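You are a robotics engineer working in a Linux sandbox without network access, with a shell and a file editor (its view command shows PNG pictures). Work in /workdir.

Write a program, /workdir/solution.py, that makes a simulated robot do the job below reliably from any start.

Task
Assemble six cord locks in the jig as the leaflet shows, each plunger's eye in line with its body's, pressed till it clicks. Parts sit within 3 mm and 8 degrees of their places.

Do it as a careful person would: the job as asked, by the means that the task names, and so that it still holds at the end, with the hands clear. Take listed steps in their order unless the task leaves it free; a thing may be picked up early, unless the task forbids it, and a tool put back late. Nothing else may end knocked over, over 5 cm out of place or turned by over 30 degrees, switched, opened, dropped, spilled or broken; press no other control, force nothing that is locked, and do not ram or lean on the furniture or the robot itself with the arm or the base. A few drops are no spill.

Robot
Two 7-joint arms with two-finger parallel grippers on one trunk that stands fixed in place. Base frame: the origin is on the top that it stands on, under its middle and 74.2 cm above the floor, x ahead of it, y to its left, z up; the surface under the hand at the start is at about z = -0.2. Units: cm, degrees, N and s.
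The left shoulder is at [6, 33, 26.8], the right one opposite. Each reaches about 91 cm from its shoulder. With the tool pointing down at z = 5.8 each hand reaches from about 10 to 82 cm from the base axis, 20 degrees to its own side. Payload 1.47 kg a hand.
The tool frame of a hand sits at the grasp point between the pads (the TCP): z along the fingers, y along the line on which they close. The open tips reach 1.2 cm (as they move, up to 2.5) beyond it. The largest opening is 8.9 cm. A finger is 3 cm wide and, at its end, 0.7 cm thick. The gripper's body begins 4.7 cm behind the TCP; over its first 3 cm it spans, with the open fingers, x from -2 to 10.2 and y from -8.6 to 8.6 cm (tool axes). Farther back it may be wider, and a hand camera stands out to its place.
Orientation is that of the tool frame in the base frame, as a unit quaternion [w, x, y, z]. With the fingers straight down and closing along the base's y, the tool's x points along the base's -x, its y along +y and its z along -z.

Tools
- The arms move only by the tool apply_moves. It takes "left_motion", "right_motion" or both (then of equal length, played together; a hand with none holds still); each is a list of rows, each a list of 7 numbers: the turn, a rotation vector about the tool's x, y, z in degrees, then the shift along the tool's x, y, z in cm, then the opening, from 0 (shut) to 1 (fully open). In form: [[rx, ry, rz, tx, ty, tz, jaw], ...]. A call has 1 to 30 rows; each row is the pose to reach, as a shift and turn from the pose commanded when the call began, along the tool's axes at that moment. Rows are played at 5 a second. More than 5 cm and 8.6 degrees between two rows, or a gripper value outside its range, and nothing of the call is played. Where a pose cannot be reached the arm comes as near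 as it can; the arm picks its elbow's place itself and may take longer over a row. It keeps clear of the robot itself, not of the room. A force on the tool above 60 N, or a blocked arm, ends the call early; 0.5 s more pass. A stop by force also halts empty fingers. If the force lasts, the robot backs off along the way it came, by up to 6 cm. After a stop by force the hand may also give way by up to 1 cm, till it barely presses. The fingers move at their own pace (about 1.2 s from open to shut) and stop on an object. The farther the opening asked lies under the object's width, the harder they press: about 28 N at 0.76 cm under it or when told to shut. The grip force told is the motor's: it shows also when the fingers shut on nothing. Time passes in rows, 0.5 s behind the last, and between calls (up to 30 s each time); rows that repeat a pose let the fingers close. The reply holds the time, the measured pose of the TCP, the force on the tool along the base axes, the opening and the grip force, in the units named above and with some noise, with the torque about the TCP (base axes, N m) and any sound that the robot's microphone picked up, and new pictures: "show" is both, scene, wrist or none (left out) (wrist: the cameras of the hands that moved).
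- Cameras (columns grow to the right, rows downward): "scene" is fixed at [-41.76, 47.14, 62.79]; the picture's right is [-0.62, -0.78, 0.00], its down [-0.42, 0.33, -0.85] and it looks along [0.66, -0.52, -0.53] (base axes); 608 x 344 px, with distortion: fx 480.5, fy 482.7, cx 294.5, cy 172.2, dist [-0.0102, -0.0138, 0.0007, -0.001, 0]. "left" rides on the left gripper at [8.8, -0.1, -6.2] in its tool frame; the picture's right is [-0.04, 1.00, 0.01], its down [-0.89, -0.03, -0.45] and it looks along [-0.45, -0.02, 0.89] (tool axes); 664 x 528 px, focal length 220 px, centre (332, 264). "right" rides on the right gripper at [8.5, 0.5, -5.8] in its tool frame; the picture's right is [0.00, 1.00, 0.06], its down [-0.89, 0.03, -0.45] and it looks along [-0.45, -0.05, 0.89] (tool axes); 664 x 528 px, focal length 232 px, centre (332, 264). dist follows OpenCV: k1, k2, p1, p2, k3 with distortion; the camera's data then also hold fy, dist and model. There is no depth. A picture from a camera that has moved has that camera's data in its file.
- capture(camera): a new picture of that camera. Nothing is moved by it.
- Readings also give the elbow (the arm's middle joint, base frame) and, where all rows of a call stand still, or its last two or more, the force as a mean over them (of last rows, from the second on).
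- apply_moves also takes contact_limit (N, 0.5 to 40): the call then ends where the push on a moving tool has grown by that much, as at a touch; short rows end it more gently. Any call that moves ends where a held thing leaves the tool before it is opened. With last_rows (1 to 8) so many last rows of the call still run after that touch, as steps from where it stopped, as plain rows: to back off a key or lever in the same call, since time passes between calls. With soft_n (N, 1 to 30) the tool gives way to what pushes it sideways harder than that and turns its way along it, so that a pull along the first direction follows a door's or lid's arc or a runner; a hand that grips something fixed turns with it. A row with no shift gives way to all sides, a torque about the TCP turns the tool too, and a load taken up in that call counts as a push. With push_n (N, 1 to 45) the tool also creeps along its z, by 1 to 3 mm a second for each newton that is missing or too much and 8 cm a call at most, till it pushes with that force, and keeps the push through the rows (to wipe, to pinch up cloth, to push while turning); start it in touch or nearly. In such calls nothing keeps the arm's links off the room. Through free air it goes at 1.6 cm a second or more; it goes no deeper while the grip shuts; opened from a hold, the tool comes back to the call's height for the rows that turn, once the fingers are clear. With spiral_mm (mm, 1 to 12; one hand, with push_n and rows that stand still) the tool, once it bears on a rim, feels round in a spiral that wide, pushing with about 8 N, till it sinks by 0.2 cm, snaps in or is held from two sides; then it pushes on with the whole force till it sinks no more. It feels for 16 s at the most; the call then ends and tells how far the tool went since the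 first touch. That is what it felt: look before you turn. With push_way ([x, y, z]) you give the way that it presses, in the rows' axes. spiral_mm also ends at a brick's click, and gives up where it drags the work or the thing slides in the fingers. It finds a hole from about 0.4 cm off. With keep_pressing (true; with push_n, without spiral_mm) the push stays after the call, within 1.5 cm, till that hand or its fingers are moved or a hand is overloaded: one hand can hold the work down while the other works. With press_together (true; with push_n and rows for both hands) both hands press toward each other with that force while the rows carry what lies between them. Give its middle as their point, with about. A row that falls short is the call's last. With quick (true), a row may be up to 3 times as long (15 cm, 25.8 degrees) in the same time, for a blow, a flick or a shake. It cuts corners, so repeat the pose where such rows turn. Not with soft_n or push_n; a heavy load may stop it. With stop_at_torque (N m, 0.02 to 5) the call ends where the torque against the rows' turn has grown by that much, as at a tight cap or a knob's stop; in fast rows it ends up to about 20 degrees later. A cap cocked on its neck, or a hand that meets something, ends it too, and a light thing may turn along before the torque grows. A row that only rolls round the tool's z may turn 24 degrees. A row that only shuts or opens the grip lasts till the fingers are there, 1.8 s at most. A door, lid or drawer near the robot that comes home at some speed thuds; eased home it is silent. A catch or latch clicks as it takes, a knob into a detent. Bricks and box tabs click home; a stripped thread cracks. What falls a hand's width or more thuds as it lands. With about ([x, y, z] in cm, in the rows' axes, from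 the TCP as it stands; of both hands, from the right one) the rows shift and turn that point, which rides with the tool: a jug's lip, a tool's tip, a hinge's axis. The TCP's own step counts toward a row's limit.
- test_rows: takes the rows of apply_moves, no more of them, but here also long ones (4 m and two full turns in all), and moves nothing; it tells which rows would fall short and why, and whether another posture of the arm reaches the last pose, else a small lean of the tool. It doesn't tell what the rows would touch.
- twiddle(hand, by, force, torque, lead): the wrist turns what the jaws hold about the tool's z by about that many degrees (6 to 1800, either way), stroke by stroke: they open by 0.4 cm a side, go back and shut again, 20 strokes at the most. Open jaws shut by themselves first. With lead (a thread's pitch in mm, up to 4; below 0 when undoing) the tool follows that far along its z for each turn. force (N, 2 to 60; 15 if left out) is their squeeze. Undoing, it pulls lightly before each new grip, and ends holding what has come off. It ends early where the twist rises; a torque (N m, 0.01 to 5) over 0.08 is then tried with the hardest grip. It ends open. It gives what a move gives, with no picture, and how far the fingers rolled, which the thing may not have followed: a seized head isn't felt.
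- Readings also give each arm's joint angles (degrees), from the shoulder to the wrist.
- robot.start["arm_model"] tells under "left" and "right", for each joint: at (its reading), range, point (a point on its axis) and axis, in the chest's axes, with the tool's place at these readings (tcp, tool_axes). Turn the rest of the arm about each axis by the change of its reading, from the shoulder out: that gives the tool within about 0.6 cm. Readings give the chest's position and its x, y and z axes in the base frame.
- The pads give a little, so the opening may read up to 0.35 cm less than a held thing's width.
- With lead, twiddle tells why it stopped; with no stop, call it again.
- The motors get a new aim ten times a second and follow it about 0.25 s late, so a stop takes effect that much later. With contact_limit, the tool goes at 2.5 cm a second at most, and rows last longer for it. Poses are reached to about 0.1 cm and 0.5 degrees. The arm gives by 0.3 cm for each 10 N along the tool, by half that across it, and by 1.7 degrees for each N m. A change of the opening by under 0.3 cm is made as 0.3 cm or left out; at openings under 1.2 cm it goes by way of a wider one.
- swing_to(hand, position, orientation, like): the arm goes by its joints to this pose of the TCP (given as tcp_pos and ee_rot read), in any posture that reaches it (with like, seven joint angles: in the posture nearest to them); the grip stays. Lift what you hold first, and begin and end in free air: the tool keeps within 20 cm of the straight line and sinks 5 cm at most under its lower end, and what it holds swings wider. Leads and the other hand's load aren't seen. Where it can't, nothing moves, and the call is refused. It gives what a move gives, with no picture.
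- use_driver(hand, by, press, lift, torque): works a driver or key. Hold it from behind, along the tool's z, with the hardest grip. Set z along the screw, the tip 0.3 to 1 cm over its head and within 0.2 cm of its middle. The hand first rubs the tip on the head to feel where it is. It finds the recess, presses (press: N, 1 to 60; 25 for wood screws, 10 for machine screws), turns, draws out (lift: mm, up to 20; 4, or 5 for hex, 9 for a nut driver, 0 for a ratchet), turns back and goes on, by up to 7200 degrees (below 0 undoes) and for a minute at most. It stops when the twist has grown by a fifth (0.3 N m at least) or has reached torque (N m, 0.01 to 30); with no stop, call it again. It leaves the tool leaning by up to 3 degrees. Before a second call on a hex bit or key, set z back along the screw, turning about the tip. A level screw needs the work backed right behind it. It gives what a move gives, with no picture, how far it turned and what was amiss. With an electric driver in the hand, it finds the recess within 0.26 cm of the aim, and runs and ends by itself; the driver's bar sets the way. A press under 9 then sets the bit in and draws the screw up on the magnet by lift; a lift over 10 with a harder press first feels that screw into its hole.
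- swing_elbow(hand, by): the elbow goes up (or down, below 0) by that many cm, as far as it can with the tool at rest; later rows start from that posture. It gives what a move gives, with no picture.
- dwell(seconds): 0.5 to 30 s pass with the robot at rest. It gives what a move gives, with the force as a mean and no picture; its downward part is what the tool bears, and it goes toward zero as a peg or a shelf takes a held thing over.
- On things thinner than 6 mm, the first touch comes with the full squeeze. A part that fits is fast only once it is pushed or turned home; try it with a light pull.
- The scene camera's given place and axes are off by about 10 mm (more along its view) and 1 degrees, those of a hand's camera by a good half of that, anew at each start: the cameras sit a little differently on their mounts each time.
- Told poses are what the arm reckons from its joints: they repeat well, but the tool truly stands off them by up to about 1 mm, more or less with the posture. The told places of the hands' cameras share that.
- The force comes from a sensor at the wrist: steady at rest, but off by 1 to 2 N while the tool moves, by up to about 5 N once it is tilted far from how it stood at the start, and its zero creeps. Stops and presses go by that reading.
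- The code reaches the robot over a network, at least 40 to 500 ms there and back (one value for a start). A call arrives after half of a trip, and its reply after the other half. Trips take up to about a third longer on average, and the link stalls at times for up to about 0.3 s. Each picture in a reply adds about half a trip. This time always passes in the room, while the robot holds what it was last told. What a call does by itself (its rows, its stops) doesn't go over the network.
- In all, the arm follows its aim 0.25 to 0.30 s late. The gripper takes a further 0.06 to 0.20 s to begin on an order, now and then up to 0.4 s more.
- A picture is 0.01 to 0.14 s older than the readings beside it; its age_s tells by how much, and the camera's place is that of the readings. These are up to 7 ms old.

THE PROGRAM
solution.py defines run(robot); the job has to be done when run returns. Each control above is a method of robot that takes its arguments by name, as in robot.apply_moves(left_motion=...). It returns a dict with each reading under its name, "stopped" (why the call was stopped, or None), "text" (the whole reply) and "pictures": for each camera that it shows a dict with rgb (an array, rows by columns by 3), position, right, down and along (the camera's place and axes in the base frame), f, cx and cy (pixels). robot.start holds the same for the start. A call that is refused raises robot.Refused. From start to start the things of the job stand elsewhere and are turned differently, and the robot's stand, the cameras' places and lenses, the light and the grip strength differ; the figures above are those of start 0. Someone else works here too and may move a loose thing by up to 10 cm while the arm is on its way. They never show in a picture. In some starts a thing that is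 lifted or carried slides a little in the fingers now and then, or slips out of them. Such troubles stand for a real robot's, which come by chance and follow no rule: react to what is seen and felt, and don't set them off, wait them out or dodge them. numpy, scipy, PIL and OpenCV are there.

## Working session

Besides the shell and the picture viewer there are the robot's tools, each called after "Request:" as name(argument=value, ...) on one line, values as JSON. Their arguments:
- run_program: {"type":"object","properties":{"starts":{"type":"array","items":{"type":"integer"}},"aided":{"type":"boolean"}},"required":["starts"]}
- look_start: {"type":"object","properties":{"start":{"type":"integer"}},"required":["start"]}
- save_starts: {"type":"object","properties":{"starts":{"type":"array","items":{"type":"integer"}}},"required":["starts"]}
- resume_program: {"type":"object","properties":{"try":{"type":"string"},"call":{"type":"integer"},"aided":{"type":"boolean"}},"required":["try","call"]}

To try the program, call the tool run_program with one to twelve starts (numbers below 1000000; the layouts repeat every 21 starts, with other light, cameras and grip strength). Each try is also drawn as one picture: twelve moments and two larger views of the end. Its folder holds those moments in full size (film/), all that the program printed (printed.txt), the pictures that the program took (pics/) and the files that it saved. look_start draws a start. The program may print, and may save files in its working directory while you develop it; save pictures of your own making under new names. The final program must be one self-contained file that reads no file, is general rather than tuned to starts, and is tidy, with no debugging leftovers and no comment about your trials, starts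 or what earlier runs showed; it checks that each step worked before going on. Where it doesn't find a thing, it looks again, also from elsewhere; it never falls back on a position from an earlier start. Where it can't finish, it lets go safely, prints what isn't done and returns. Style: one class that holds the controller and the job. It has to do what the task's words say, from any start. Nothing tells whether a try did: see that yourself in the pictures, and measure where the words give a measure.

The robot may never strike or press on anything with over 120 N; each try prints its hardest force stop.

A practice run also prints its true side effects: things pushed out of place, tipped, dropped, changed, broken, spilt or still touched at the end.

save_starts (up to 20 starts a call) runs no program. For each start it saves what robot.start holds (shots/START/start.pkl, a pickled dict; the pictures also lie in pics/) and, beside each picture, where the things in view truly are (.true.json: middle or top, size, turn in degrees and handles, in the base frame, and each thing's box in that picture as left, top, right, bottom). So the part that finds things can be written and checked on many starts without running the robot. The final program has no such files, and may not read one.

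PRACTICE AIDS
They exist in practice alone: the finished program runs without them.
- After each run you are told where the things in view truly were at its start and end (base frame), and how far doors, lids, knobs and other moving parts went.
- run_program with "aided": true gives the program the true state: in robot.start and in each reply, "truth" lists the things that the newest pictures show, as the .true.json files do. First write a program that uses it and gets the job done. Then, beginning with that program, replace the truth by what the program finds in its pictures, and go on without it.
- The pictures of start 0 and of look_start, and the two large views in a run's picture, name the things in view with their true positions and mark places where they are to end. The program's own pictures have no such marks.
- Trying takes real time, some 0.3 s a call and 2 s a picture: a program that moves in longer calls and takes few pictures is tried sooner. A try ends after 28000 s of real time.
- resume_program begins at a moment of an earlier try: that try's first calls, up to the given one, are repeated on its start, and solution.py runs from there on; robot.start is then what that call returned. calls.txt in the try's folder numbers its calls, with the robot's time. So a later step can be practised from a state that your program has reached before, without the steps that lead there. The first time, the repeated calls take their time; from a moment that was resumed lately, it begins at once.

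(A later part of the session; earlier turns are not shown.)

Request:
run_program(starts=[0,1,2,3,5,6,7,8,9,10], aided=true)

```text
start 0: the program ran to its end; ended at 168 s after 83 calls; force stops 0; side effects: none; picture: runs/021_start0/film.png
truly, at the start (base frame, cm): cord lock body middle [34.3, -27.5, 1.1], turned -164.0 degrees; small spring middle [26.9, 27.7, 0.4], turned 83.0 degrees; cord lock body middle [16.0, 11.2, 1.1], turned 127.0 degrees; small spring middle [19.7, -2.4, 0.4], turned 29.0 degrees; small spring middle [19.9, 8.2, 0.4], turned 125.0 degrees; cord lock body middle [2.6, 9.6, 1.1], turned 50.0 degrees; small spring middle [18.3, 12.7, 0.4], turned 54.0 degrees; cord lock body middle [44.3, -16.5, 1.1], turned 9.0 degrees; small spring middle [41.4, 13.8, 0.4], turned -4.0 degrees; cord lock body middle [26.2, -21.4, 1.1], turned 176.0 degrees; small spring middle [17.0, 4.5, 0.4], turned -68.0 degrees; loose plunger middle [28.2, -2.0, 0.4], turned 179.0 degrees; loose plunger middle [18.0, 30.5, 0.4], turned 150.0 degrees; loose plunger middle [11.3, 5.7, 0.4], turned 107.0 degrees; loose plunger middle [33.0, 8.1, 0.4], turned 128.0 degrees; loose plunger middle [25.1, 36.8, 0.4], turned 139.0 degrees
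truly, at the end (base frame, cm): cord lock body middle [34.3, -27.5, 1.1], turned -164.0 degrees; small spring middle [26.9, 27.7, 0.4], turned 83.0 degrees; cord lock body middle [16.0, 11.2, 1.1], turned 127.0 degrees; small spring middle [19.7, -2.4, 0.4], turned 29.0 degrees; cord lock body middle [8.3, -6.9, 1.1], turned -130.0 degrees; small spring middle [19.9, 8.2, 0.4], turned 125.0 degrees; cord lock body middle [2.6, 9.6, 1.1], turned 50.0 degrees; small spring middle [18.3, 12.7, 0.4], turned 54.0 degrees; cord lock body middle [26.2, -21.4, 1.1], turned 176.0 degrees; small spring middle [17.0, 4.5, 0.4], turned -68.0 degrees; loose plunger middle [28.2, -2.0, 0.4], turned 179.0 degrees; loose plunger middle [18.0, 30.5, 0.4], turned 150.0 degrees; loose plunger middle [11.3, 5.7, 0.4], turned 107.0 degrees; loose plunger middle [33.0, 8.1, 0.4], turned 128.0 degrees; loose plunger middle [25.1, 36.8, 0.4], turned 139.0 degrees; loose plunger middle [18.6, -12.6, 0.4], turned 97.0 degrees
40 0 [24.25 12.04  1.27] 0.9819826936547704 -0.19808869182621147

start 1: the program ran to its end; ended at 137 s after 81 calls; force stops 0; side effects: none; picture: runs/021_start1/film.png
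truly, at the start (base frame, cm): cord lock body middle [31.5, -35.1, 0.7], turned -123.0 degrees; small spring middle [25.0, -7.2, 0.0], turned 92.0 degrees; cord lock body middle [30.7, -15.4, 0.7], turned 104.0 degrees; small spring middle [17.4, -30.3, 0.0], turned -14.0 degrees; cord lock body middle [49.0, -17.9, 0.7], turned 61.0 degrees; cord lock body middle [50.7, -27.4, 0.7], turned -145.0 degrees; small spring middle [32.4, 4.2, 0.0], turned -171.0 degrees; cord lock body middle [23.4, 9.1, 0.7], turned -89.0 degrees; small spring middle [34.4, -5.0, 0.0], turned 135.0 degrees; cord lock body middle [13.9, -1.1, 0.7], turned -178.0 degrees; small spring middle [22.5, -21.0, 0.0], turned 67.0 degrees; loose plunger middle [46.6, 7.9, 0.0], turned -100.0 degrees; loose plunger middle [26.0, 20.8, 0.0], turned 168.0 degrees; loose plunger middle [20.0, -7.0, 0.0], turned 112.0 degrees; loose plunger middle [39.2, 24.7, 0.0], turned 133.0 degrees; loose plunger middle [27.5, 29.5, 0.0], turned -98.0 degrees
truly, at the end (base frame, cm): cord lock body middle [31.5, -35.1, 0.7], turned -123.0 degrees; cord lock body middle [30.7, -15.4, 0.7], turned 104.0 degrees; small spring middle [17.4, -30.3, 0.0], turned -14.0 degrees; cord lock body middle [49.0, -17.9, 0.7], turned 61.0 degrees; cord lock body middle [50.7, -27.4, 0.7], turned -145.0 degrees; small spring middle [32.4, 4.2, 0.0], turned -171.0 degrees; cord lock body middle [23.4, 9.1, 0.7], turned -89.0 degrees; cord lock body middle [13.9, -1.1, 0.7], turned -178.0 degrees; loose plunger middle [46.6, 7.9, 0.0], turned -100.0 degrees; loose plunger middle [26.0, 20.8, 0.0], turned 168.0 degrees; loose plunger middle [20.0, -7.0, 0.0], turned 112.0 degrees; loose plunger middle [39.2, 24.7, 0.0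], turned 133.0 degrees; loose plunger middle [27.5, 29.5, 0.0], turned -98.0 degrees; loose plunger middle [32.5, -21.8, 0.0], turned -119.0 degrees; sample case base middle [19.8, 42.5, 0.0], turned -99.0 degrees; plunger rack middle [38.6, 11.0, 0.1], turned -83.0 degrees
40 0 [28.92  1.52  0.91] 1.0222469680592448 -0.6240009766416957

start 2: the program ran to its end; ended at 159 s after 83 calls; force stops 0; side effects: none; picture: runs/021_start2/film.png
truly, at the start (base frame, cm): cord lock body middle [49.7, -27.7, 0.5], turned 19.0 degrees; small spring middle [31.8, -27.5, -0.1], turned -163.0 degrees; cord lock body middle [21.2, -34.0, 0.5], turned -141.0 degrees; cord lock body middle [9.4, -8.3, 0.5], turned -12.0 degrees; small spring middle [41.2, -38.0, -0.1], turned -84.0 degrees; cord lock body middle [15.3, -3.5, 0.5], turned -167.0 degrees; small spring middle [46.4, -36.8, -0.1], turned 36.0 degrees; cord lock body middle [36.9, -29.1, 0.5], turned -73.0 degrees; cord lock body middle [10.9, -13.1, 0.5], turned -164.0 degrees; small spring middle [50.6, -18.2, -0.1], turned 175.0 degrees; loose plunger middle [44.7, 0.0, -0.1], turned 77.0 degrees; loose plunger middle [22.3, -9.2, -0.1], turned 166.0 degrees; loose plunger middle [34.2, 23.2, -0.1], turned -141.0 degrees; loose plunger middle [29.0, 16.9, -0.1], turned 74.0 degrees; loose plunger middle [37.2, -15.9, -0.1], turned -178.0 degrees; loose plunger middle [28.6, -24.5, -0.1], turned 166.0 degrees
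truly, at the end (base frame, cm): cord lock body middle [49.7, -27.7, 0.5], turned 19.0 degrees; cord lock body middle [21.2, -34.0, 0.5], turned -141.0 degrees; small spring middle [30.1, 23.3, -0.1], turned 115.0 degrees; cord lock body middle [9.4, -8.3, 0.5], turned -12.0 degrees; small spring middle [41.2, -38.0, -0.1], turned -84.0 degrees; cord lock body middle [15.3, -3.5, 0.5], turned -167.0 degrees; small spring middle [46.4, -36.8, -0.1], turned 36.0 degrees; cord lock body middle [36.9, -29.1, 0.5], turned -73.0 degrees; cord lock body middle [10.9, -13.1, 0.5], turned -164.0 degrees; loose plunger middle [44.7, 0.0, -0.1], turned 77.0 degrees; loose plunger middle [22.3, -9.2, -0.1], turned 166.0 degrees; loose plunger middle [34.2, 23.2, -0.1], turned -141.0 degrees; loose plunger middle [29.0, 16.9, -0.1], turned 74.0 degrees; loose plunger middle [37.2, -15.9, -0.1], turned -178.0 degrees; loose plunger middle [28.6, -24.5, -0.1], turned 166.0 degrees; sample case base middle [20.6, 42.6, -0.1], turned -91.0 degrees
40 0 [29.99  0.55  0.66] 0.9736624781397261 -0.7979795387878192

start 3: the program ran to its end; ended at 145 s after 80 calls; force stops 0; side effects: none; picture: runs/021_start3/film.png
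truly, at the start (base frame, cm): cord lock body middle [30.6, -16.2, 0.8], turned 165.0 degrees; small spring middle [42.5, -1.1, 0.2], turned -139.0 degrees; cord lock body middle [31.0, -12.8, 0.8], turned 82.0 degrees; small spring middle [20.3, -15.5, 0.2], turned -71.0 degrees; cord lock body middle [31.8, -27.3, 0.8], turned -127.0 degrees; small spring middle [45.0, -15.0, 0.2], turned -5.0 degrees; cord lock body middle [25.8, -27.6, 0.8], turned 175.0 degrees; small spring middle [19.1, 2.3, 0.2], turned -162.0 degrees; cord lock body middle [14.1, 11.4, 0.8], turned 137.0 degrees; small spring middle [20.1, -21.6, 0.2], turned 7.0 degrees; cord lock body middle [25.4, -9.3, 0.8], turned -40.0 degrees; small spring middle [32.5, -32.2, 0.2], turned 45.0 degrees; loose plunger middle [44.0, 25.4, 0.2], turned -34.0 degrees; loose plunger middle [17.8, 10.5, 0.2], turned 67.0 degrees; loose plunger middle [23.7, 1.6, 0.2], turned -69.0 degrees; loose plunger middle [15.4, -2.0, 0.2], turned 68.0 degrees
truly, at the end (base frame, cm): cord lock body middle [30.6, -16.2, 0.8], turned 165.0 degrees; cord lock body middle [31.0, -12.8, 0.8], turned 82.0 degrees; cord lock body middle [31.8, -27.3, 0.8], turned -127.0 degrees; cord lock body middle [25.8, -27.6, 0.8], turned 175.0 degrees; small spring middle [19.1, 2.3, 0.2], turned -162.0 degrees; cord lock body middle [14.1, 11.4, 0.8], turned 137.0 degrees; cord lock body middle [25.4, -9.3, 0.8], turned -40.0 degrees; loose plunger middle [44.0, 25.4, 0.2], turned -34.0 degrees; loose plunger middle [17.8, 10.5, 0.2], turned 67.0 degrees; loose plunger middle [23.7, 1.6, 0.2], turned -69.0 degrees; loose plunger middle [15.4, -2.0, 0.2], turned 68.0 degrees; loose plunger middle [17.9, -6.5, 0.2], turned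 79.0 degrees; loose plunger middle [43.2, 7.4, 0.2], turned 28.0 degrees; sample case base middle [23.2, 45.6, 0.3], turned -92.0 degrees; sample case cover middle [35.3, 52.1, 1.3], turned -80.0 degrees; plunger rack middle [36.1, 15.2, 0.2], turned -94.0 degrees
40 0 [27.35  6.6   0.97] 0.9729935910814779 -0.48933607396889567

start 5: the program ran to its end; ended at 158 s after 82 calls; force stops 0; side effects: none; picture: runs/021_start5/film.png
truly, at the start (base frame, cm): cord lock body middle [32.5, -30.9, 1.1], turned 142.0 degrees; small spring middle [24.0, -17.1, 0.2], turned 79.0 degrees; small spring middle [13.0, -13.5, 0.4], turned -152.0 degrees; cord lock body middle [32.3, -23.2, 1.1], turned -92.0 degrees; small spring middle [18.8, -13.4, 0.4], turned -59.0 degrees; cord lock body middle [5.8, -7.9, 1.1], turned -60.0 degrees; small spring middle [31.3, -20.1, 0.4], turned 141.0 degrees; cord lock body middle [44.6, -32.3, 1.1], turned 82.0 degrees; small spring middle [13.3, -17.3, 0.4], turned 14.0 degrees; cord lock body middle [32.7, -5.1, 1.1], turned -150.0 degrees; small spring middle [33.2, -11.6, 0.4], turned 77.0 degrees; loose plunger middle [31.6, 17.6, 0.4], turned -68.0 degrees; loose plunger middle [35.3, 25.0, 0.4], turned 84.0 degrees; loose plunger middle [19.7, 0.8, 0.4], turned 39.0 degrees; loose plunger middle [44.3, -17.8, 0.4], turned 180.0 degrees; loose plunger middle [21.0, -7.1, 0.4], turned 25.0 degrees
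truly, at the end (base frame, cm): cord lock body middle [32.5, -30.9, 1.1], turned 142.0 degrees; small spring middle [24.0, -17.1, 0.2], turned 79.0 degrees; cord lock body middle [16.1, -28.8, 1.1], turned 101.0 degrees; small spring middle [13.0, -13.5, 0.4], turned -152.0 degrees; cord lock body middle [32.3, -23.2, 1.1], turned -92.0 degrees; small spring middle [18.8, -13.4, 0.4], turned -59.0 degrees; cord lock body middle [5.8, -7.9, 1.1], turned -60.0 degrees; small spring middle [31.3, -20.1, 0.4], turned 141.0 degrees; cord lock body middle [44.6, -32.3, 1.1], turned 82.0 degrees; small spring middle [13.3, -17.3, 0.4], turned 14.0 degrees; cord lock body middle [32.7, -5.1, 1.1], turned -150.0 degrees; small spring middle [33.2, -11.6, 0.4], turned 77.0 degrees; loose plunger middle [31.6, 17.6, 0.4], turned -68.0 degrees; loose plunger middle [35.3, 25.0, 0.4], turned 84.0 degrees; loose plunger middle [19.7, 0.8, 0.4], turned 39.0 degrees; loose plunger middle [44.3, -17.8, 0.4], turned 180.0 degrees
40 0 [27.85 -3.14  1.24] 1.0262236976792014 -0.2966576589891168

start 6: the program ran to its end; ended at 167 s after 83 calls; force stops 0; side effects: none; picture: runs/021_start6/film.png
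truly, at the start (base frame, cm): cord lock body middle [36.4, -12.9, 0.5], turned 140.0 degrees; small spring middle [26.0, -7.1, -0.2], turned 56.0 degrees; cord lock body middle [6.4, -15.6, 0.5], turned -157.0 degrees; small spring middle [17.9, -29.9, -0.2], turned -96.0 degrees; cord lock body middle [36.2, -4.6, 0.5], turned 118.0 degrees; small spring middle [30.8, -22.8, -0.2], turned 92.0 degrees; cord lock body middle [12.2, 8.4, 0.5], turned 111.0 degrees; small spring middle [23.8, 3.8, -0.2], turned -86.0 degrees; cord lock body middle [29.2, -25.6, 0.5], turned 160.0 degrees; small spring middle [30.3, 10.2, -0.2], turned 41.0 degrees; cord lock body middle [32.1, -28.3, 0.5], turned -10.0 degrees; loose plunger middle [26.5, 35.1, -0.1], turned -46.0 degrees; loose plunger middle [35.8, 6.1, -0.1], turned -150.0 degrees; loose plunger middle [30.7, 25.6, -0.1], turned -120.0 degrees; loose plunger middle [18.8, 22.7, -0.1], turned -155.0 degrees; loose plunger middle [9.6, -9.7, -0.1], turned 28.0 degrees
truly, at the end (base frame, cm): cord lock body middle [36.4, -12.9, 0.5], turned 140.0 degrees; small spring middle [26.0, -7.1, -0.2], turned 56.0 degrees; cord lock body middle [6.4, -15.6, 0.5], turned -157.0 degrees; small spring middle [17.9, -29.9, -0.2], turned -96.0 degrees; cord lock body middle [36.2, -4.6, 0.5], turned 118.0 degrees; small spring middle [30.8, -22.8, -0.2], turned 92.0 degrees; cord lock body middle [12.2, 8.4, 0.5], turned 111.0 degrees; small spring middle [23.8, 3.8, -0.2], turned -86.0 degrees; cord lock body middle [29.2, -25.6, 0.5], turned 160.0 degrees; small spring middle [30.3, 10.2, -0.2], turned 41.0 degrees; cord lock body middle [32.1, -28.3, 0.5], turned -10.0 degrees; small spring middle [12.5, 3.4, -0.2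], turned 4.0 degrees; loose plunger middle [26.5, 35.1, -0.1], turned -46.0 degrees; loose plunger middle [35.8, 6.1, -0.1], turned -150.0 degrees; loose plunger middle [30.7, 25.6, -0.1], turned -120.0 degrees; loose plunger middle [18.8, 22.7, -0.1], turned -155.0 degrees
39 1 [18.23  6.99  0.7 ] 1.038109354288154 -0.8575835278481293

start 7: the program ran to its end; ended at 152 s after 81 calls; force stops 0; side effects: none; picture: runs/021_start7/film.png
truly, at the start (base frame, cm): cord lock body middle [19.5, 1.2, 0.6], turned -173.0 degrees; small spring middle [44.4, -20.3, 0.0], turned -23.0 degrees; cord lock body middle [22.8, -14.2, 0.6], turned -139.0 degrees; small spring middle [26.4, -29.4, 0.0], turned 100.0 degrees; cord lock body middle [5.5, -14.3, 0.6], turned 98.0 degrees; small spring middle [32.2, -21.6, 0.0], turned 51.0 degrees; cord lock body middle [42.3, -17.0, 0.6], turned -133.0 degrees; small spring middle [30.7, 3.7, 0.0], turned -32.0 degrees; cord lock body middle [13.8, 2.8, 0.6], turned 125.0 degrees; small spring middle [40.0, -28.7, 0.0], turned 157.0 degrees; cord lock body middle [44.1, -3.3, 0.6], turned 93.0 degrees; small spring middle [31.1, -16.3, 0.0], turned -131.0 degrees; loose plunger middle [32.1, -5.1, 0.0], turned -96.0 degrees; loose plunger middle [19.5, 15.6, 0.0], turned 73.0 degrees; loose plunger middle [42.0, 2.8, 0.0], turned -67.0 degrees; loose plunger middle [28.8, 6.5, 0.0], turned 164.0 degrees
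truly, at the end (base frame, cm): cord lock body middle [19.5, 1.2, 0.6], turned -173.0 degrees; cord lock body middle [22.8, -14.2, 0.6], turned -139.0 degrees; cord lock body middle [5.5, -14.3, 0.6], turned 98.0 degrees; cord lock body middle [42.3, -17.0, 0.6], turned -133.0 degrees; small spring middle [30.7, 3.7, 0.0], turned -32.0 degrees; cord lock body middle [13.8, 2.8, 0.6], turned 125.0 degrees; cord lock body middle [44.1, -3.3, 0.6], turned 93.0 degrees; loose plunger middle [32.1, -5.1, 0.0], turned -96.0 degrees; loose plunger middle [19.5, 15.6, 0.0], turned 73.0 degrees; loose plunger middle [42.0, 2.8, 0.0], turned -67.0 degrees; loose plunger middle [28.8, 6.5, 0.0], turned 164.0 degrees; loose plunger middle [15.4, 19.3, 0.0], turned -121.0 degrees; loose plunger middle [40.6, 20.2, 0.0], turned 48.0 degrees; plunger rack middle [35.3, 8.5, 0.1], turned -85.0 degrees; sample case cover middle [26.9, 43.9, 0.9], turned -80.0 degrees; sample case base middle [15.5, 44.1, 0.0], turned -93.0 degrees
40 0 [26.47 -0.35  0.81] 0.9534021394876778 -0.618413822357293

start 8: the program ran to its end; ended at 160 s after 80 calls; force stops 0; side effects: none; picture: runs/021_start8/film.png
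truly, at the start (base frame, cm): cord lock body middle [25.0, -22.5, 1.0], turned -94.0 degrees; small spring middle [31.8, 7.7, 0.3], turned 129.0 degrees; cord lock body middle [46.0, 4.5, 1.0], turned 116.0 degrees; small spring middle [27.2, -33.3, 0.3], turned 99.0 degrees; cord lock body middle [41.7, -9.3, 1.0], turned -50.0 degrees; small spring middle [30.0, -21.8, 0.3], turned 36.0 degrees; cord lock body middle [27.9, -24.8, 1.0], turned -131.0 degrees; small spring middle [41.0, 1.4, 0.3], turned -107.0 degrees; cord lock body middle [7.8, -20.6, 1.0], turned -173.0 degrees; small spring middle [36.8, -29.7, 0.3], turned 135.0 degrees; cord lock body middle [21.9, 3.7, 1.0], turned -115.0 degrees; loose plunger middle [18.0, 1.6, 0.4], turned -102.0 degrees; loose plunger middle [14.7, -3.7, 0.4], turned -175.0 degrees; loose plunger middle [18.3, 10.0, 0.4], turned -26.0 degrees; loose plunger middle [45.2, 16.6, 0.4], turned -27.0 degrees; loose plunger middle [25.6, 18.7, 0.4], turned -82.0 degrees
truly, at the end (base frame, cm): small spring middle [31.8, 7.7, 0.3], turned 129.0 degrees; cord lock body middle [46.0, 4.5, 1.0], turned 116.0 degrees; small spring middle [27.2, -33.3, 0.3], turned 99.0 degrees; cord lock body middle [41.7, -9.3, 1.0], turned -50.0 degrees; small spring middle [41.0, 1.4, 0.3], turned -107.0 degrees; cord lock body middle [7.8, -20.6, 1.0], turned -173.0 degrees; small spring middle [17.9, -24.4, 0.3], turned -16.0 degrees; loose plunger middle [45.2, 16.6, 0.4], turned -27.0 degrees; loose plunger middle [25.6, 18.7, 0.4], turned -82.0 degrees; sample case cover middle [41.6, 44.7, 1.4], turned -74.0 degrees; sample case base middle [23.8, 48.8, 0.4], turned -108.0 degrees; plunger rack middle [37.6, 11.2, 0.4], turned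 -96.0 degrees; master sample middle [53.5, 53.9, 6.1], turned -81.0 degrees; stock box middle [63.9, 27.4, 5.1], turned -14.0 degrees; stock box middle [67.5, 42.8, 5.1], turned -25.0 degrees
40 0 [27.5   5.02  1.26] 1.0671052995915147 -0.3394758757902818

start 9: the program ran to its end; ended at 180 s after 80 calls; force stops 0; side effects: none; picture: runs/021_start9/film.png
truly, at the start (base frame, cm): cord lock body middle [17.4, 12.9, 1.0], turned -86.0 degrees; small spring middle [20.0, -1.0, 0.3], turned 3.0 degrees; cord lock body middle [30.5, -5.5, 1.0], turned 14.0 degrees; small spring middle [35.6, 16.4, 0.3], turned -133.0 degrees; cord lock body middle [19.8, -6.1, 1.0], turned 48.0 degrees; small spring middle [31.2, -20.0, 0.3], turned -20.0 degrees; cord lock body middle [20.1, -29.5, 1.0], turned 32.0 degrees; small spring middle [27.8, -9.7, 0.3], turned -148.0 degrees; cord lock body middle [37.8, -23.8, 1.0], turned -80.0 degrees; small spring middle [31.4, -9.8, 0.3], turned 29.0 degrees; cord lock body middle [27.5, 5.5, 1.0], turned 156.0 degrees; small spring middle [41.5, 3.4, 0.3], turned -135.0 degrees; loose plunger middle [10.2, 4.0, 0.3], turned 170.0 degrees; loose plunger middle [27.3, -8.5, 0.3], turned -67.0 degrees; loose plunger middle [24.3, -11.7, 0.3], turned -115.0 degrees; loose plunger middle [41.0, 29.0, 0.3], turned 133.0 degrees
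truly, at the end (base frame, cm): cord lock body middle [17.4, 12.9, 1.0], turned -86.0 degrees; small spring middle [20.0, -1.0, 0.3], turned 3.0 degrees; cord lock body middle [30.5, -5.5, 1.0], turned 14.0 degrees; small spring middle [35.6, 16.4, 0.3], turned -133.0 degrees; cord lock body middle [19.8, -6.1, 1.0], turned 48.0 degrees; small spring middle [31.2, -20.0, 0.3], turned -20.0 degrees; cord lock body middle [20.1, -29.5, 1.0], turned 32.0 degrees; small spring middle [27.8, -9.7, 0.3], turned -148.0 degrees; cord lock body middle [37.8, -23.8, 1.0], turned -80.0 degrees; small spring middle [31.4, -9.8, 0.3], turned 29.0 degrees; cord lock body middle [27.5, 5.5, 1.0], turned 156.0 degrees; small spring middle [41.5, 3.4, 0.3], turned -135.0 degrees; loose plunger middle [10.2, 4.0, 0.3], turned 170.0 degrees; loose plunger middle [19.0, 30.1, 0.3], turned 134.0 degrees; loose plunger middle [27.3, -8.5, 0.3], turned -67.0 degrees; loose plunger middle [24.3, -11.7, 0.3], turned -115.0 degrees
40 0 [23.25  8.7   1.17] 1.0813653376735135 -0.44805457882930644

start 10: the program ran to its end; ended at 147 s after 83 calls; force stops 0; side effects: none; picture: runs/021_start10/film.png
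truly, at the start (base frame, cm): cord lock body middle [24.6, -17.5, 0.9], turned -92.0 degrees; cord lock body middle [23.0, -25.6, 0.9], turned 70.0 degrees; small spring middle [33.5, -19.3, 0.2], turned 80.0 degrees; cord lock body middle [15.6, 15.9, 0.9], turned 71.0 degrees; small spring middle [41.1, -1.2, 0.2], turned 166.0 degrees; cord lock body middle [9.9, -15.0, 0.9], turned 158.0 degrees; small spring middle [29.2, 2.4, 0.2], turned 0.0 degrees; cord lock body middle [20.2, -9.6, 0.9], turned 89.0 degrees; cord lock body middle [8.0, -11.4, 0.9], turned 98.0 degrees; loose plunger middle [31.2, -10.8, 0.2], turned -98.0 degrees; loose plunger middle [19.5, 30.5, 0.2], turned -53.0 degrees; loose plunger middle [12.4, 4.1, 0.2], turned 107.0 degrees; loose plunger middle [30.4, 12.8, 0.2], turned -48.0 degrees; loose plunger middle [20.7, 10.3, 0.2], turned -42.0 degrees; loose plunger middle [28.3, 6.3, 0.2], turned 97.0 degrees; spring rack middle [34.9, -6.6, 0.2], turned -88.0 degrees
truly, at the end (base frame, cm): cord lock body middle [24.6, -17.5, 0.9], turned -92.0 degrees; small spring middle [21.7, -13.4, 0.2], turned 121.0 degrees; cord lock body middle [23.0, -25.6, 0.9], turned 70.0 degrees; cord lock body middle [15.6, 15.9, 0.9], turned 71.0 degrees; small spring middle [41.1, -1.2, 0.2], turned 166.0 degrees; cord lock body middle [9.9, -15.0, 0.9], turned 158.0 degrees; small spring middle [29.2, 2.4, 0.2], turned 0.0 degrees; cord lock body middle [20.2, -9.6, 0.9], turned 89.0 degrees; small spring middle [16.0, 0.1, 0.2], turned -136.0 degrees; cord lock body middle [8.0, -11.4, 0.9], turned 98.0 degrees; small spring middle [17.7, -6.0, 0.2], turned -56.0 degrees; loose plunger middle [31.2, -10.8, 0.2], turned -98.0 degrees;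 loose plunger middle [19.5, 30.5, 0.2], turned -53.0 degrees; loose plunger middle [12.4, 4.1, 0.2], turned 107.0 degrees; loose plunger middle [30.4, 12.8, 0.2], turned -48.0 degrees; loose plunger middle [20.7, 10.3, 0.2], turned -42.0 degrees
40 0 [24.83 10.15  1.07] 1.0440525276886043 -0.49843249200838624
```

Request:
run_program(starts=[11,12,13,14,15,17,18,19,20], aided=true)

```text
start 11: the program ran to its end; ended at 187 s after 82 calls; force stops 0; side effects: none; picture: runs/022_start11/film.png
truly, at the start (base frame, cm): cord lock body middle [41.1, -30.2, 0.6], turned -131.0 degrees; cord lock body middle [40.8, -14.8, 0.6], turned 167.0 degrees; small spring middle [41.9, 22.2, -0.1], turned -20.0 degrees; cord lock body middle [24.2, -20.8, 0.6], turned -80.0 degrees; cord lock body middle [15.9, -29.4, 0.6], turned 39.0 degrees; small spring middle [44.7, 0.5, -0.1], turned 89.0 degrees; cord lock body middle [32.2, -6.5, 0.6], turned 71.0 degrees; small spring middle [47.1, -35.1, -0.1], turned 175.0 degrees; cord lock body middle [10.5, -23.3, 0.6], turned 110.0 degrees; small spring middle [42.2, -5.7, -0.1], turned -4.0 degrees; loose plunger middle [25.0, -25.8, 0.0], turned 78.0 degrees; loose plunger middle [31.1, 21.3, 0.0], turned -178.0 degrees; loose plunger middle [46.6, 6.5, 0.0], turned 121.0 degrees; loose plunger middle [19.0, -17.9, 0.0], turned -53.0 degrees; loose plunger middle [48.4, 20.5, 0.0], turned -29.0 degrees; loose plunger middle [9.9, -10.0, 0.0], turned -85.0 degrees
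truly, at the end (base frame, cm): cord lock body middle [41.1, -30.2, 0.6], turned -131.0 degrees; small spring middle [13.8, -1.0, -0.1], turned 148.0 degrees; cord lock body middle [40.8, -14.8, 0.6], turned 167.0 degrees; small spring middle [41.9, 22.2, -0.1], turned -20.0 degrees; cord lock body middle [24.2, -20.8, 0.6], turned -80.0 degrees; small spring middle [32.0, -34.8, -0.1], turned 139.0 degrees; cord lock body middle [15.9, -29.4, 0.6], turned 39.0 degrees; small spring middle [44.7, 0.5, -0.1], turned 89.0 degrees; cord lock body middle [32.2, -6.5, 0.6], turned 71.0 degrees; cord lock body middle [10.5, -23.3, 0.6], turned 110.0 degrees; small spring middle [42.2, -5.7, -0.1], turned -4.0 degrees; loose plunger middle [25.0, -25.8, 0.0], turned 78.0 degrees; loose plunger middle [31.1, 21.3, 0.0], turned -178.0 degrees; loose plunger middle [46.6, 6.5, 0.0], turned 121.0 degrees; loose plunger middle [19.0, -17.9, 0.0], turned -53.0 degrees; loose plunger middle [48.4, 20.5, 0.0], turned -29.0 degrees
40 0 [27.89 -1.71  0.76] 0.9796569495591223 -0.7051856599192956

start 12: the program ran to its end; ended at 177 s after 87 calls; force stops 0; side effects: none; picture: runs/022_start12/film.png
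truly, at the start (base frame, cm): cord lock body middle [14.8, -1.9, 0.3], turned -102.0 degrees; small spring middle [25.5, -8.5, -0.3], turned -170.0 degrees; cord lock body middle [5.5, -9.3, 0.3], turned 14.0 degrees; cord lock body middle [34.9, -9.2, 0.3], turned -177.0 degrees; cord lock body middle [20.9, -38.3, 0.3], turned 154.0 degrees; small spring middle [18.8, -18.9, -0.3], turned 1.0 degrees; cord lock body middle [36.2, -33.7, 0.3], turned -63.0 degrees; cord lock body middle [22.5, -26.8, 0.3], turned -35.0 degrees; small spring middle [19.5, -32.4, -0.3], turned -98.0 degrees; loose plunger middle [15.7, -17.1, -0.3], turned -135.0 degrees; loose plunger middle [34.8, -21.1, -0.3], turned 167.0 degrees; loose plunger middle [23.9, -13.8, -0.3], turned 123.0 degrees; loose plunger middle [33.5, 25.2, -0.3], turned -30.0 degrees; loose plunger middle [25.2, 7.7, 0.6], turned -27.0 degrees; loose plunger middle [40.9, 1.5, -0.3], turned -88.0 degrees; plunger rack middle [34.1, 3.9, 1.2], turned -102.0 degrees
truly, at the end (base frame, cm): cord lock body middle [14.8, -1.9, 0.3], turned -102.0 degrees; small spring middle [25.5, -8.5, -0.3], turned -170.0 degrees; cord lock body middle [5.5, -9.3, 0.3], turned 14.0 degrees; small spring middle [-0.5, -19.2, -0.3], turned -162.0 degrees; cord lock body middle [34.9, -9.2, 0.3], turned -177.0 degrees; small spring middle [10.0, -25.7, -0.3], turned 67.0 degrees; cord lock body middle [20.9, -38.3, 0.3], turned 154.0 degrees; small spring middle [18.8, -18.9, -0.3], turned 1.0 degrees; cord lock body middle [36.2, -33.7, 0.3], turned -63.0 degrees; small spring middle [8.1, -15.1, -0.3], turned 123.0 degrees; small spring middle [19.5, -32.4, -0.3], turned -98.0 degrees; loose plunger middle [15.7,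 -17.1, -0.3], turned -135.0 degrees; loose plunger middle [34.8, -21.1, -0.3], turned 167.0 degrees; loose plunger middle [33.5, 25.2, -0.3], turned -30.0 degrees; loose plunger middle [25.2, 7.7, 0.6], turned -27.0 degrees; loose plunger middle [40.9, 1.5, -0.3], turned -88.0 degrees
40 0 [23.16 -1.92  0.54] 1.0063597488099947 -0.9744547721865988

start 13: the program ran to its end; ended at 149 s after 79 calls; force stops 0; side effects: none; picture: runs/022_start13/film.png
truly, at the start (base frame, cm): cord lock body middle [8.2, -11.4, 1.2], turned 149.0 degrees; small spring middle [30.8, 2.7, 0.5], turned -55.0 degrees; cord lock body middle [27.2, 6.4, 1.2], turned -90.0 degrees; small spring middle [28.1, 1.6, 0.3], turned -94.0 degrees; cord lock body middle [24.9, -12.9, 1.2], turned -7.0 degrees; small spring middle [36.2, -23.6, 0.5], turned 82.0 degrees; cord lock body middle [38.7, -8.7, 1.2], turned 28.0 degrees; small spring middle [19.4, 5.4, 0.5], turned -73.0 degrees; cord lock body middle [17.7, -20.2, 1.2], turned -38.0 degrees; small spring middle [20.5, -4.5, 0.5], turned 145.0 degrees; cord lock body middle [23.0, -27.1, 1.2], turned 12.0 degrees; loose plunger middle [25.2, 36.9, 0.5], turned -33.0 degrees; loose plunger middle [38.0, -19.6, 0.5], turned 99.0 degrees; loose plunger middle [14.0, 16.9, 0.5], turned 122.0 degrees; loose plunger middle [14.3, 11.7, 0.5], turned -36.0 degrees; loose plunger middle [39.2, 17.4, 0.5], turned 30.0 degrees
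truly, at the end (base frame, cm): cord lock body middle [8.2, -11.4, 1.2], turned 149.0 degrees; cord lock body middle [27.2, 6.4, 1.2], turned -90.0 degrees; cord lock body middle [24.9, -12.9, 1.2], turned -7.0 degrees; small spring middle [36.2, -23.6, 0.5], turned 82.0 degrees; cord lock body middle [38.7, -8.7, 1.2], turned 28.0 degrees; cord lock body middle [17.7, -20.2, 1.2], turned -38.0 degrees; loose plunger middle [25.2, 36.9, 0.5], turned -33.0 degrees; loose plunger middle [38.0, -19.6, 0.5], turned 99.0 degrees; loose plunger middle [39.2, 17.4, 0.5], turned 30.0 degrees; loose plunger middle [38.9, 2.9, 0.5], turned 98.0 degrees; sample case base middle [19.3, 56.6, 0.5], turned -64.0 degrees; sample case cover middle [35.5, 48.7, 1.5], turned -91.0 degrees; master sample middle [49.2, 57.2, 5.4], turned -85.0 degrees; plunger rack middle [33.8, 18.9, 0.5], turned -96.0 degrees
40 0 [23.48 10.16  1.38] 1.0512176268602362 -0.19500678611453326

start 14: the program ran to its end; ended at 151 s after 81 calls; force stops 0; side effects: none; picture: runs/022_start14/film.png
truly, at the start (base frame, cm): cord lock body middle [38.1, -38.8, 1.2], turned -1.0 degrees; small spring middle [43.7, -43.2, 0.6], turned -177.0 degrees; cord lock body middle [48.1, -18.1, 1.2], turned 129.0 degrees; small spring middle [27.1, -21.8, 0.6], turned 74.0 degrees; cord lock body middle [29.0, -50.3, 1.2], turned 104.0 degrees; small spring middle [51.1, -24.2, 0.6], turned -92.0 degrees; cord lock body middle [22.9, -20.4, 1.2], turned 127.0 degrees; small spring middle [45.8, -9.0, 0.6], turned -25.0 degrees; cord lock body middle [34.2, -38.7, 1.2], turned 2.0 degrees; small spring middle [43.2, -46.9, 0.6], turned 141.0 degrees; cord lock body middle [41.2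, -54.3, 1.2], turned -31.0 degrees; small spring middle [22.8, -34.7, 0.6], turned 0.0 degrees; loose plunger middle [27.2, -26.1, 0.6], turned -37.0 degrees; loose plunger middle [29.2, -0.3, 0.6], turned -22.0 degrees; loose plunger middle [46.8, 2.4, 0.6], turned -51.0 degrees; loose plunger middle [42.7, -2.4, 0.6], turned 140.0 degrees
truly, at the end (base frame, cm): cord lock body middle [38.1, -38.8, 1.2], turned -1.0 degrees; small spring middle [43.7, -43.2, 0.6], turned -177.0 degrees; cord lock body middle [48.1, -18.1, 1.2], turned 129.0 degrees; small spring middle [27.1, -21.8, 0.6], turned 74.0 degrees; cord lock body middle [29.0, -50.3, 1.2], turned 104.0 degrees; cord lock body middle [22.9, -20.4, 1.2], turned 127.0 degrees; cord lock body middle [34.2, -38.7, 1.2], turned 2.0 degrees; small spring middle [43.2, -46.9, 0.6], turned 141.0 degrees; cord lock body middle [41.2, -54.3, 1.2], turned -31.0 degrees; small spring middle [22.8, -34.7, 0.6], turned 0.0 degrees; loose plunger middle [27.2, -26.1, 0.6], turned -37.0 degrees; loose plunger middle [29.2, -0.3, 0.6], turned -22.0 degrees; loose plunger middle [46.8, 2.4, 0.6], turned -51.0 degrees; loose plunger middle [42.7, -2.4, 0.6], turned 140.0 degrees; loose plunger middle [36.9, -13.1, 0.6], turned -103.0 degrees; loose plunger middle [18.0, -26.4, 0.6], turned 37.0 degrees
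38 2 [ 32.76 -18.55   1.38] 1.003697252136174 -0.12796059635158974

start 15: the program ran to its end; ended at 172 s after 84 calls; force stops 0; side effects: none; picture: runs/022_start15/film.png
truly, at the start (base frame, cm): cord lock body middle [49.8, -69.7, 0.2], turned -123.0 degrees; small spring middle [54.5, -43.5, -0.4], turned -166.0 degrees; cord lock body middle [39.6, -39.7, 0.2], turned -86.0 degrees; cord lock body middle [45.4, -58.5, 0.2], turned -5.0 degrees; cord lock body middle [50.6, -17.0, 0.2], turned -135.0 degrees; small spring middle [51.8, -65.1, -0.4], turned -12.0 degrees; cord lock body middle [40.8, -50.8, 0.2], turned 173.0 degrees; small spring middle [39.6, -57.1, -0.4], turned -163.0 degrees; cord lock body middle [43.2, -43.9, 0.2], turned 109.0 degrees; small spring middle [36.0, -36.1, -0.4], turned 25.0 degrees; loose plunger middle [27.5, -18.8, -0.3], turned -98.0 degrees; loose plunger middle [34.3, -31.6, -0.3], turned 152.0 degrees; loose plunger middle [39.5, -19.7, -0.3], turned 21.0 degrees; loose plunger middle [31.7, -44.6, -0.3], turned -74.0 degrees; loose plunger middle [48.2, -31.1, -0.3], turned 49.0 degrees; loose plunger middle [34.7, -5.8, -0.3], turned 11.0 degrees
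truly, at the end (base frame, cm): cord lock body middle [49.8, -69.7, 0.2], turned -123.0 degrees; cord lock body middle [39.6, -39.7, 0.2], turned -86.0 degrees; small spring middle [42.1, -11.4, -0.4], turned -80.0 degrees; cord lock body middle [45.4, -58.5, 0.2], turned -5.0 degrees; small spring middle [34.8, -11.8, -0.4], turned -73.0 degrees; cord lock body middle [50.6, -17.0, 0.2], turned -135.0 degrees; small spring middle [51.8, -65.1, -0.4], turned -12.0 degrees; cord lock body middle [40.8, -50.8, 0.2], turned 173.0 degrees; cord lock body middle [43.2, -43.9, 0.2], turned 109.0 degrees; loose plunger middle [27.5, -18.8, -0.3], turned -98.0 degrees; loose plunger middle [34.3, -31.6, -0.3], turned 152.0 degrees; loose plunger middle [39.5, -19.7, -0.3], turned 21.0 degrees; loose plunger middle [31.7, -44.6, -0.3], turned -74.0 degrees; loose plunger middle [48.2, -31.1, -0.3], turned 49.0 degrees; loose plunger middle [34.7, -5.8, -0.3], turned 11.0 degrees; sample case base middle [12.6, 2.2, -0.3], turned -40.0 degrees
39 1 [ 41.37 -32.12   0.41] 0.928838307420802 -0.9821620787168505

start 17: the program ran to its end; ended at 151 s after 83 calls; force stops 0; side effects: none; picture: runs/022_start17/film.png
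truly, at the start (base frame, cm): cord lock body middle [14.8, -18.8, 1.2], turned -139.0 degrees; small spring middle [45.6, 8.5, 0.5], turned 101.0 degrees; cord lock body middle [38.2, -28.0, 1.2], turned 121.0 degrees; small spring middle [36.3, -17.1, 0.5], turned 80.0 degrees; cord lock body middle [42.9, -0.8, 1.2], turned 127.0 degrees; small spring middle [39.9, -14.9, 0.5], turned 39.0 degrees; cord lock body middle [26.6, -21.7, 1.2], turned 121.0 degrees; small spring middle [18.0, -14.3, 0.5], turned -93.0 degrees; cord lock body middle [9.7, -11.3, 1.2], turned -125.0 degrees; small spring middle [31.5, -2.1, 0.5], turned -101.0 degrees; cord lock body middle [0.8, -17.2, 1.2], turned 54.0 degrees; small spring middle [33.7, -30.1, 0.5], turned -28.0 degrees; loose plunger middle [49.1, 1.1, 0.6], turned 2.0 degrees; loose plunger middle [19.1, -0.2, 0.6], turned -78.0 degrees; loose plunger middle [19.4, -23.7, 0.6], turned -62.0 degrees; loose plunger middle [18.3, -6.2, 0.6], turned -46.0 degrees
truly, at the end (base frame, cm): cord lock body middle [14.8, -18.8, 1.2], turned -139.0 degrees; small spring middle [45.6, 8.5, 0.5], turned 101.0 degrees; cord lock body middle [38.2, -28.0, 1.2], turned 121.0 degrees; cord lock body middle [26.6, -21.7, 1.2], turned 121.0 degrees; small spring middle [18.0, -14.3, 0.5], turned -93.0 degrees; cord lock body middle [9.7, -11.3, 1.2], turned -125.0 degrees; cord lock body middle [0.8, -17.2, 1.2], turned 54.0 degrees; loose plunger middle [49.1, 1.1, 0.6], turned 2.0 degrees; loose plunger middle [18.7, -30.2, 0.6], turned -77.0 degrees; loose plunger middle [19.1, -0.2, 0.6], turned -78.0 degrees; loose plunger middle [19.4, -23.7, 0.6], turned -62.0 degrees; loose plunger middle [18.3, -6.2, 0.6], turned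 -46.0 degrees; loose plunger middle [22.2, -4.9, 0.6], turned -11.0 degrees; sample case base middle [36.9, 35.6, 0.6], turned -105.0 degrees; sample case cover middle [46.6, 33.0, 1.6], turned -105.0 degrees; plunger rack middle [37.4, -1.3, 2.2], turned -105.0 degrees
40 0 [26.15 -6.61  1.41] 1.0391795461973403 -0.14464771219973338

start 18: the program ran to its end; ended at 166 s after 82 calls; force stops 0; side effects: none; picture: runs/022_start18/film.png
truly, at the start (base frame, cm): cord lock body middle [18.8, 2.6, 0.8], turned -180.0 degrees; small spring middle [30.2, 1.0, 0.2], turned -55.0 degrees; cord lock body middle [38.5, -25.0, 0.8], turned 85.0 degrees; small spring middle [29.5, -17.0, 0.2], turned 27.0 degrees; cord lock body middle [40.9, -13.3, 0.8], turned -85.0 degrees; small spring middle [16.6, -2.7, 0.2], turned 82.0 degrees; cord lock body middle [35.1, -0.8, 0.8], turned -35.0 degrees; cord lock body middle [19.1, -24.7, 0.8], turned 160.0 degrees; small spring middle [22.4, -9.4, 0.2], turned 144.0 degrees; small spring middle [36.1, -30.8, 0.2], turned 162.0 degrees; loose plunger middle [31.1, 6.4, 0.2], turned -154.0 degrees; loose plunger middle [16.0, -15.0, 0.2], turned 97.0 degrees; loose plunger middle [42.5, 4.2, 0.2], turned 32.0 degrees; loose plunger middle [15.2, 9.0, 0.2], turned 60.0 degrees; loose plunger middle [43.1, -10.0, 0.2], turned -32.0 degrees; loose plunger middle [31.9, 13.8, 0.2], turned -84.0 degrees
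truly, at the end (base frame, cm): cord lock body middle [18.8, 2.6, 0.8], turned -180.0 degrees; small spring middle [30.2, 1.0, 0.2], turned -55.0 degrees; cord lock body middle [38.5, -25.0, 0.8], turned 85.0 degrees; small spring middle [29.5, -17.0, 0.2], turned 27.0 degrees; cord lock body middle [40.9, -13.3, 0.8], turned -85.0 degrees; small spring middle [16.6, -2.7, 0.2], turned 82.0 degrees; cord lock body middle [35.1, -0.8, 0.8], turned -35.0 degrees; small spring middle [11.4, -18.9, 0.2], turned -162.0 degrees; cord lock body middle [19.1, -24.7, 0.8], turned 160.0 degrees; cord lock body middle [18.7, -35.1, 0.8], turned -168.0 degrees; loose plunger middle [31.1, 6.4, 0.2], turned -154.0 degrees; loose plunger middle [16.0, -15.0, 0.2], turned 97.0 degrees; loose plunger middle [42.5, 4.2, 0.2], turned 32.0 degrees; loose plunger middle [15.2, 9.0, 0.2], turned 60.0 degrees; loose plunger middle [43.1, -10.0, 0.2], turned -32.0 degrees; loose plunger middle [31.9, 13.8, 0.2], turned -84.0 degrees
40 0 [25.52  4.14  0.98] 0.9536042864769388 -0.4454307751339276

start 19: the program ran to its end; ended at 145 s after 82 calls; force stops 0; side effects: none; picture: runs/022_start19/film.png
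truly, at the start (base frame, cm): cord lock body middle [26.9, -11.7, 1.1], turned 99.0 degrees; small spring middle [30.7, 29.6, 0.5], turned -56.0 degrees; cord lock body middle [31.9, 17.5, 1.1], turned 10.0 degrees; small spring middle [19.9, 1.6, 0.5], turned -62.0 degrees; cord lock body middle [18.2, 9.3, 1.1], turned 45.0 degrees; small spring middle [30.5, -9.1, 0.5], turned -20.0 degrees; cord lock body middle [12.5, -3.0, 1.1], turned -153.0 degrees; small spring middle [35.9, 7.3, 0.5], turned 70.0 degrees; cord lock body middle [36.1, -31.9, 1.1], turned 96.0 degrees; small spring middle [39.6, -22.4, 0.5], turned -141.0 degrees; cord lock body middle [25.1, 5.5, 1.1], turned 108.0 degrees; small spring middle [45.6, 1.4, 0.5], turned -28.0 degrees; loose plunger middle [36.4, -26.9, 0.5], turned -62.0 degrees; loose plunger middle [34.3, -12.3, 0.5], turned -169.0 degrees; loose plunger middle [33.9, -0.1, 0.5], turned 28.0 degrees; loose plunger middle [44.6, 24.0, 0.5], turned -65.0 degrees
truly, at the end (base frame, cm): cord lock body middle [26.9, -11.7, 1.1], turned 99.0 degrees; small spring middle [30.7, 29.6, 0.5], turned -56.0 degrees; cord lock body middle [31.9, 17.5, 1.1], turned 10.0 degrees; small spring middle [19.9, 1.6, 0.5], turned -62.0 degrees; cord lock body middle [18.2, 9.3, 1.1], turned 45.0 degrees; small spring middle [30.5, -9.1, 0.5], turned -20.0 degrees; cord lock body middle [12.5, -3.0, 1.1], turned -153.0 degrees; small spring middle [35.9, 7.3, 0.5], turned 70.0 degrees; cord lock body middle [36.1, -31.9, 1.1], turned 96.0 degrees; small spring middle [39.6, -22.4, 0.5], turned -141.0 degrees; cord lock body middle [25.1, 5.5, 1.1], turned 108.0 degrees; small spring middle [45.6, 1.4, 0.5], turned -28.0 degrees;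 loose plunger middle [36.4, -26.9, 0.5], turned -62.0 degrees; loose plunger middle [34.3, -12.3, 0.5], turned -169.0 degrees; loose plunger middle [33.9, -0.1, 0.5], turned 28.0 degrees; loose plunger middle [44.6, 24.0, 0.5], turned -65.0 degrees
40 0 [28.77  8.88  1.36] 1.0720990383546984 -0.24907750570304965

start 20: the program ran to its end; ended at 135 s after 80 calls; force stops 0; side effects: none; picture: runs/022_start20/film.png
truly, at the start (base frame, cm): cord lock body middle [20.1, 10.1, 0.9], turned -64.0 degrees; small spring middle [28.0, -7.5, 0.3], turned 74.0 degrees; cord lock body middle [9.5, 1.1, 0.9], turned -74.0 degrees; small spring middle [30.4, 4.9, 0.3], turned -49.0 degrees; cord lock body middle [18.8, -3.9, 0.9], turned -82.0 degrees; small spring middle [30.1, 1.1, 0.3], turned 113.0 degrees; cord lock body middle [28.3, -27.1, 0.9], turned -2.0 degrees; small spring middle [39.9, -28.4, 0.3], turned -177.0 degrees; cord lock body middle [15.8, -16.4, 0.9], turned 126.0 degrees; small spring middle [41.2, 19.4, 0.3], turned 125.0 degrees; cord lock body middle [25.8, -10.4, 0.9], turned -18.0 degrees; small spring middle [24.8, -7.7, 0.3], turned 30.0 degrees; loose plunger middle [24.9, -23.2, 0.3], turned -176.0 degrees; loose plunger middle [39.4, 16.1, 0.3], turned -133.0 degrees; loose plunger middle [38.2, 31.8, 0.3], turned 47.0 degrees; loose plunger middle [51.2, 30.0, 0.3], turned -37.0 degrees
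truly, at the end (base frame, cm): cord lock body middle [20.1, 10.1, 0.9], turned -64.0 degrees; cord lock body middle [9.5, 1.1, 0.9], turned -74.0 degrees; cord lock body middle [18.8, -3.9, 0.9], turned -82.0 degrees; cord lock body middle [28.3, -27.1, 0.9], turned -2.0 degrees; cord lock body middle [15.8, -16.4, 0.9], turned 126.0 degrees; cord lock body middle [25.8, -10.4, 0.9], turned -18.0 degrees; loose plunger middle [24.9, -23.2, 0.3], turned -176.0 degrees; loose plunger middle [39.4, 16.1, 0.3], turned -133.0 degrees; loose plunger middle [38.2, 31.8, 0.3], turned 47.0 degrees; loose plunger middle [51.2, 30.0, 0.3], turned -37.0 degrees; loose plunger middle [18.1, 7.2, 0.3], turned -3.0 degrees; loose plunger middle [28.7, 10.9, 0.3], turned 22.0 degrees; sample case base middle [24.3, 48.3, 0.4], turned -77.0 degrees; sample case cover middle [38.1, 54.0, 1.4], turned -89.0 degrees; master sample middle [51.1, 54.5, 6.0], turned -94.0 degrees; plunger rack middle [34.8, 16.6, 0.3], turned -72.0 degrees
40 0 [25.75  8.98  1.04] 0.9264224743943867 -0.3457631645290351
```

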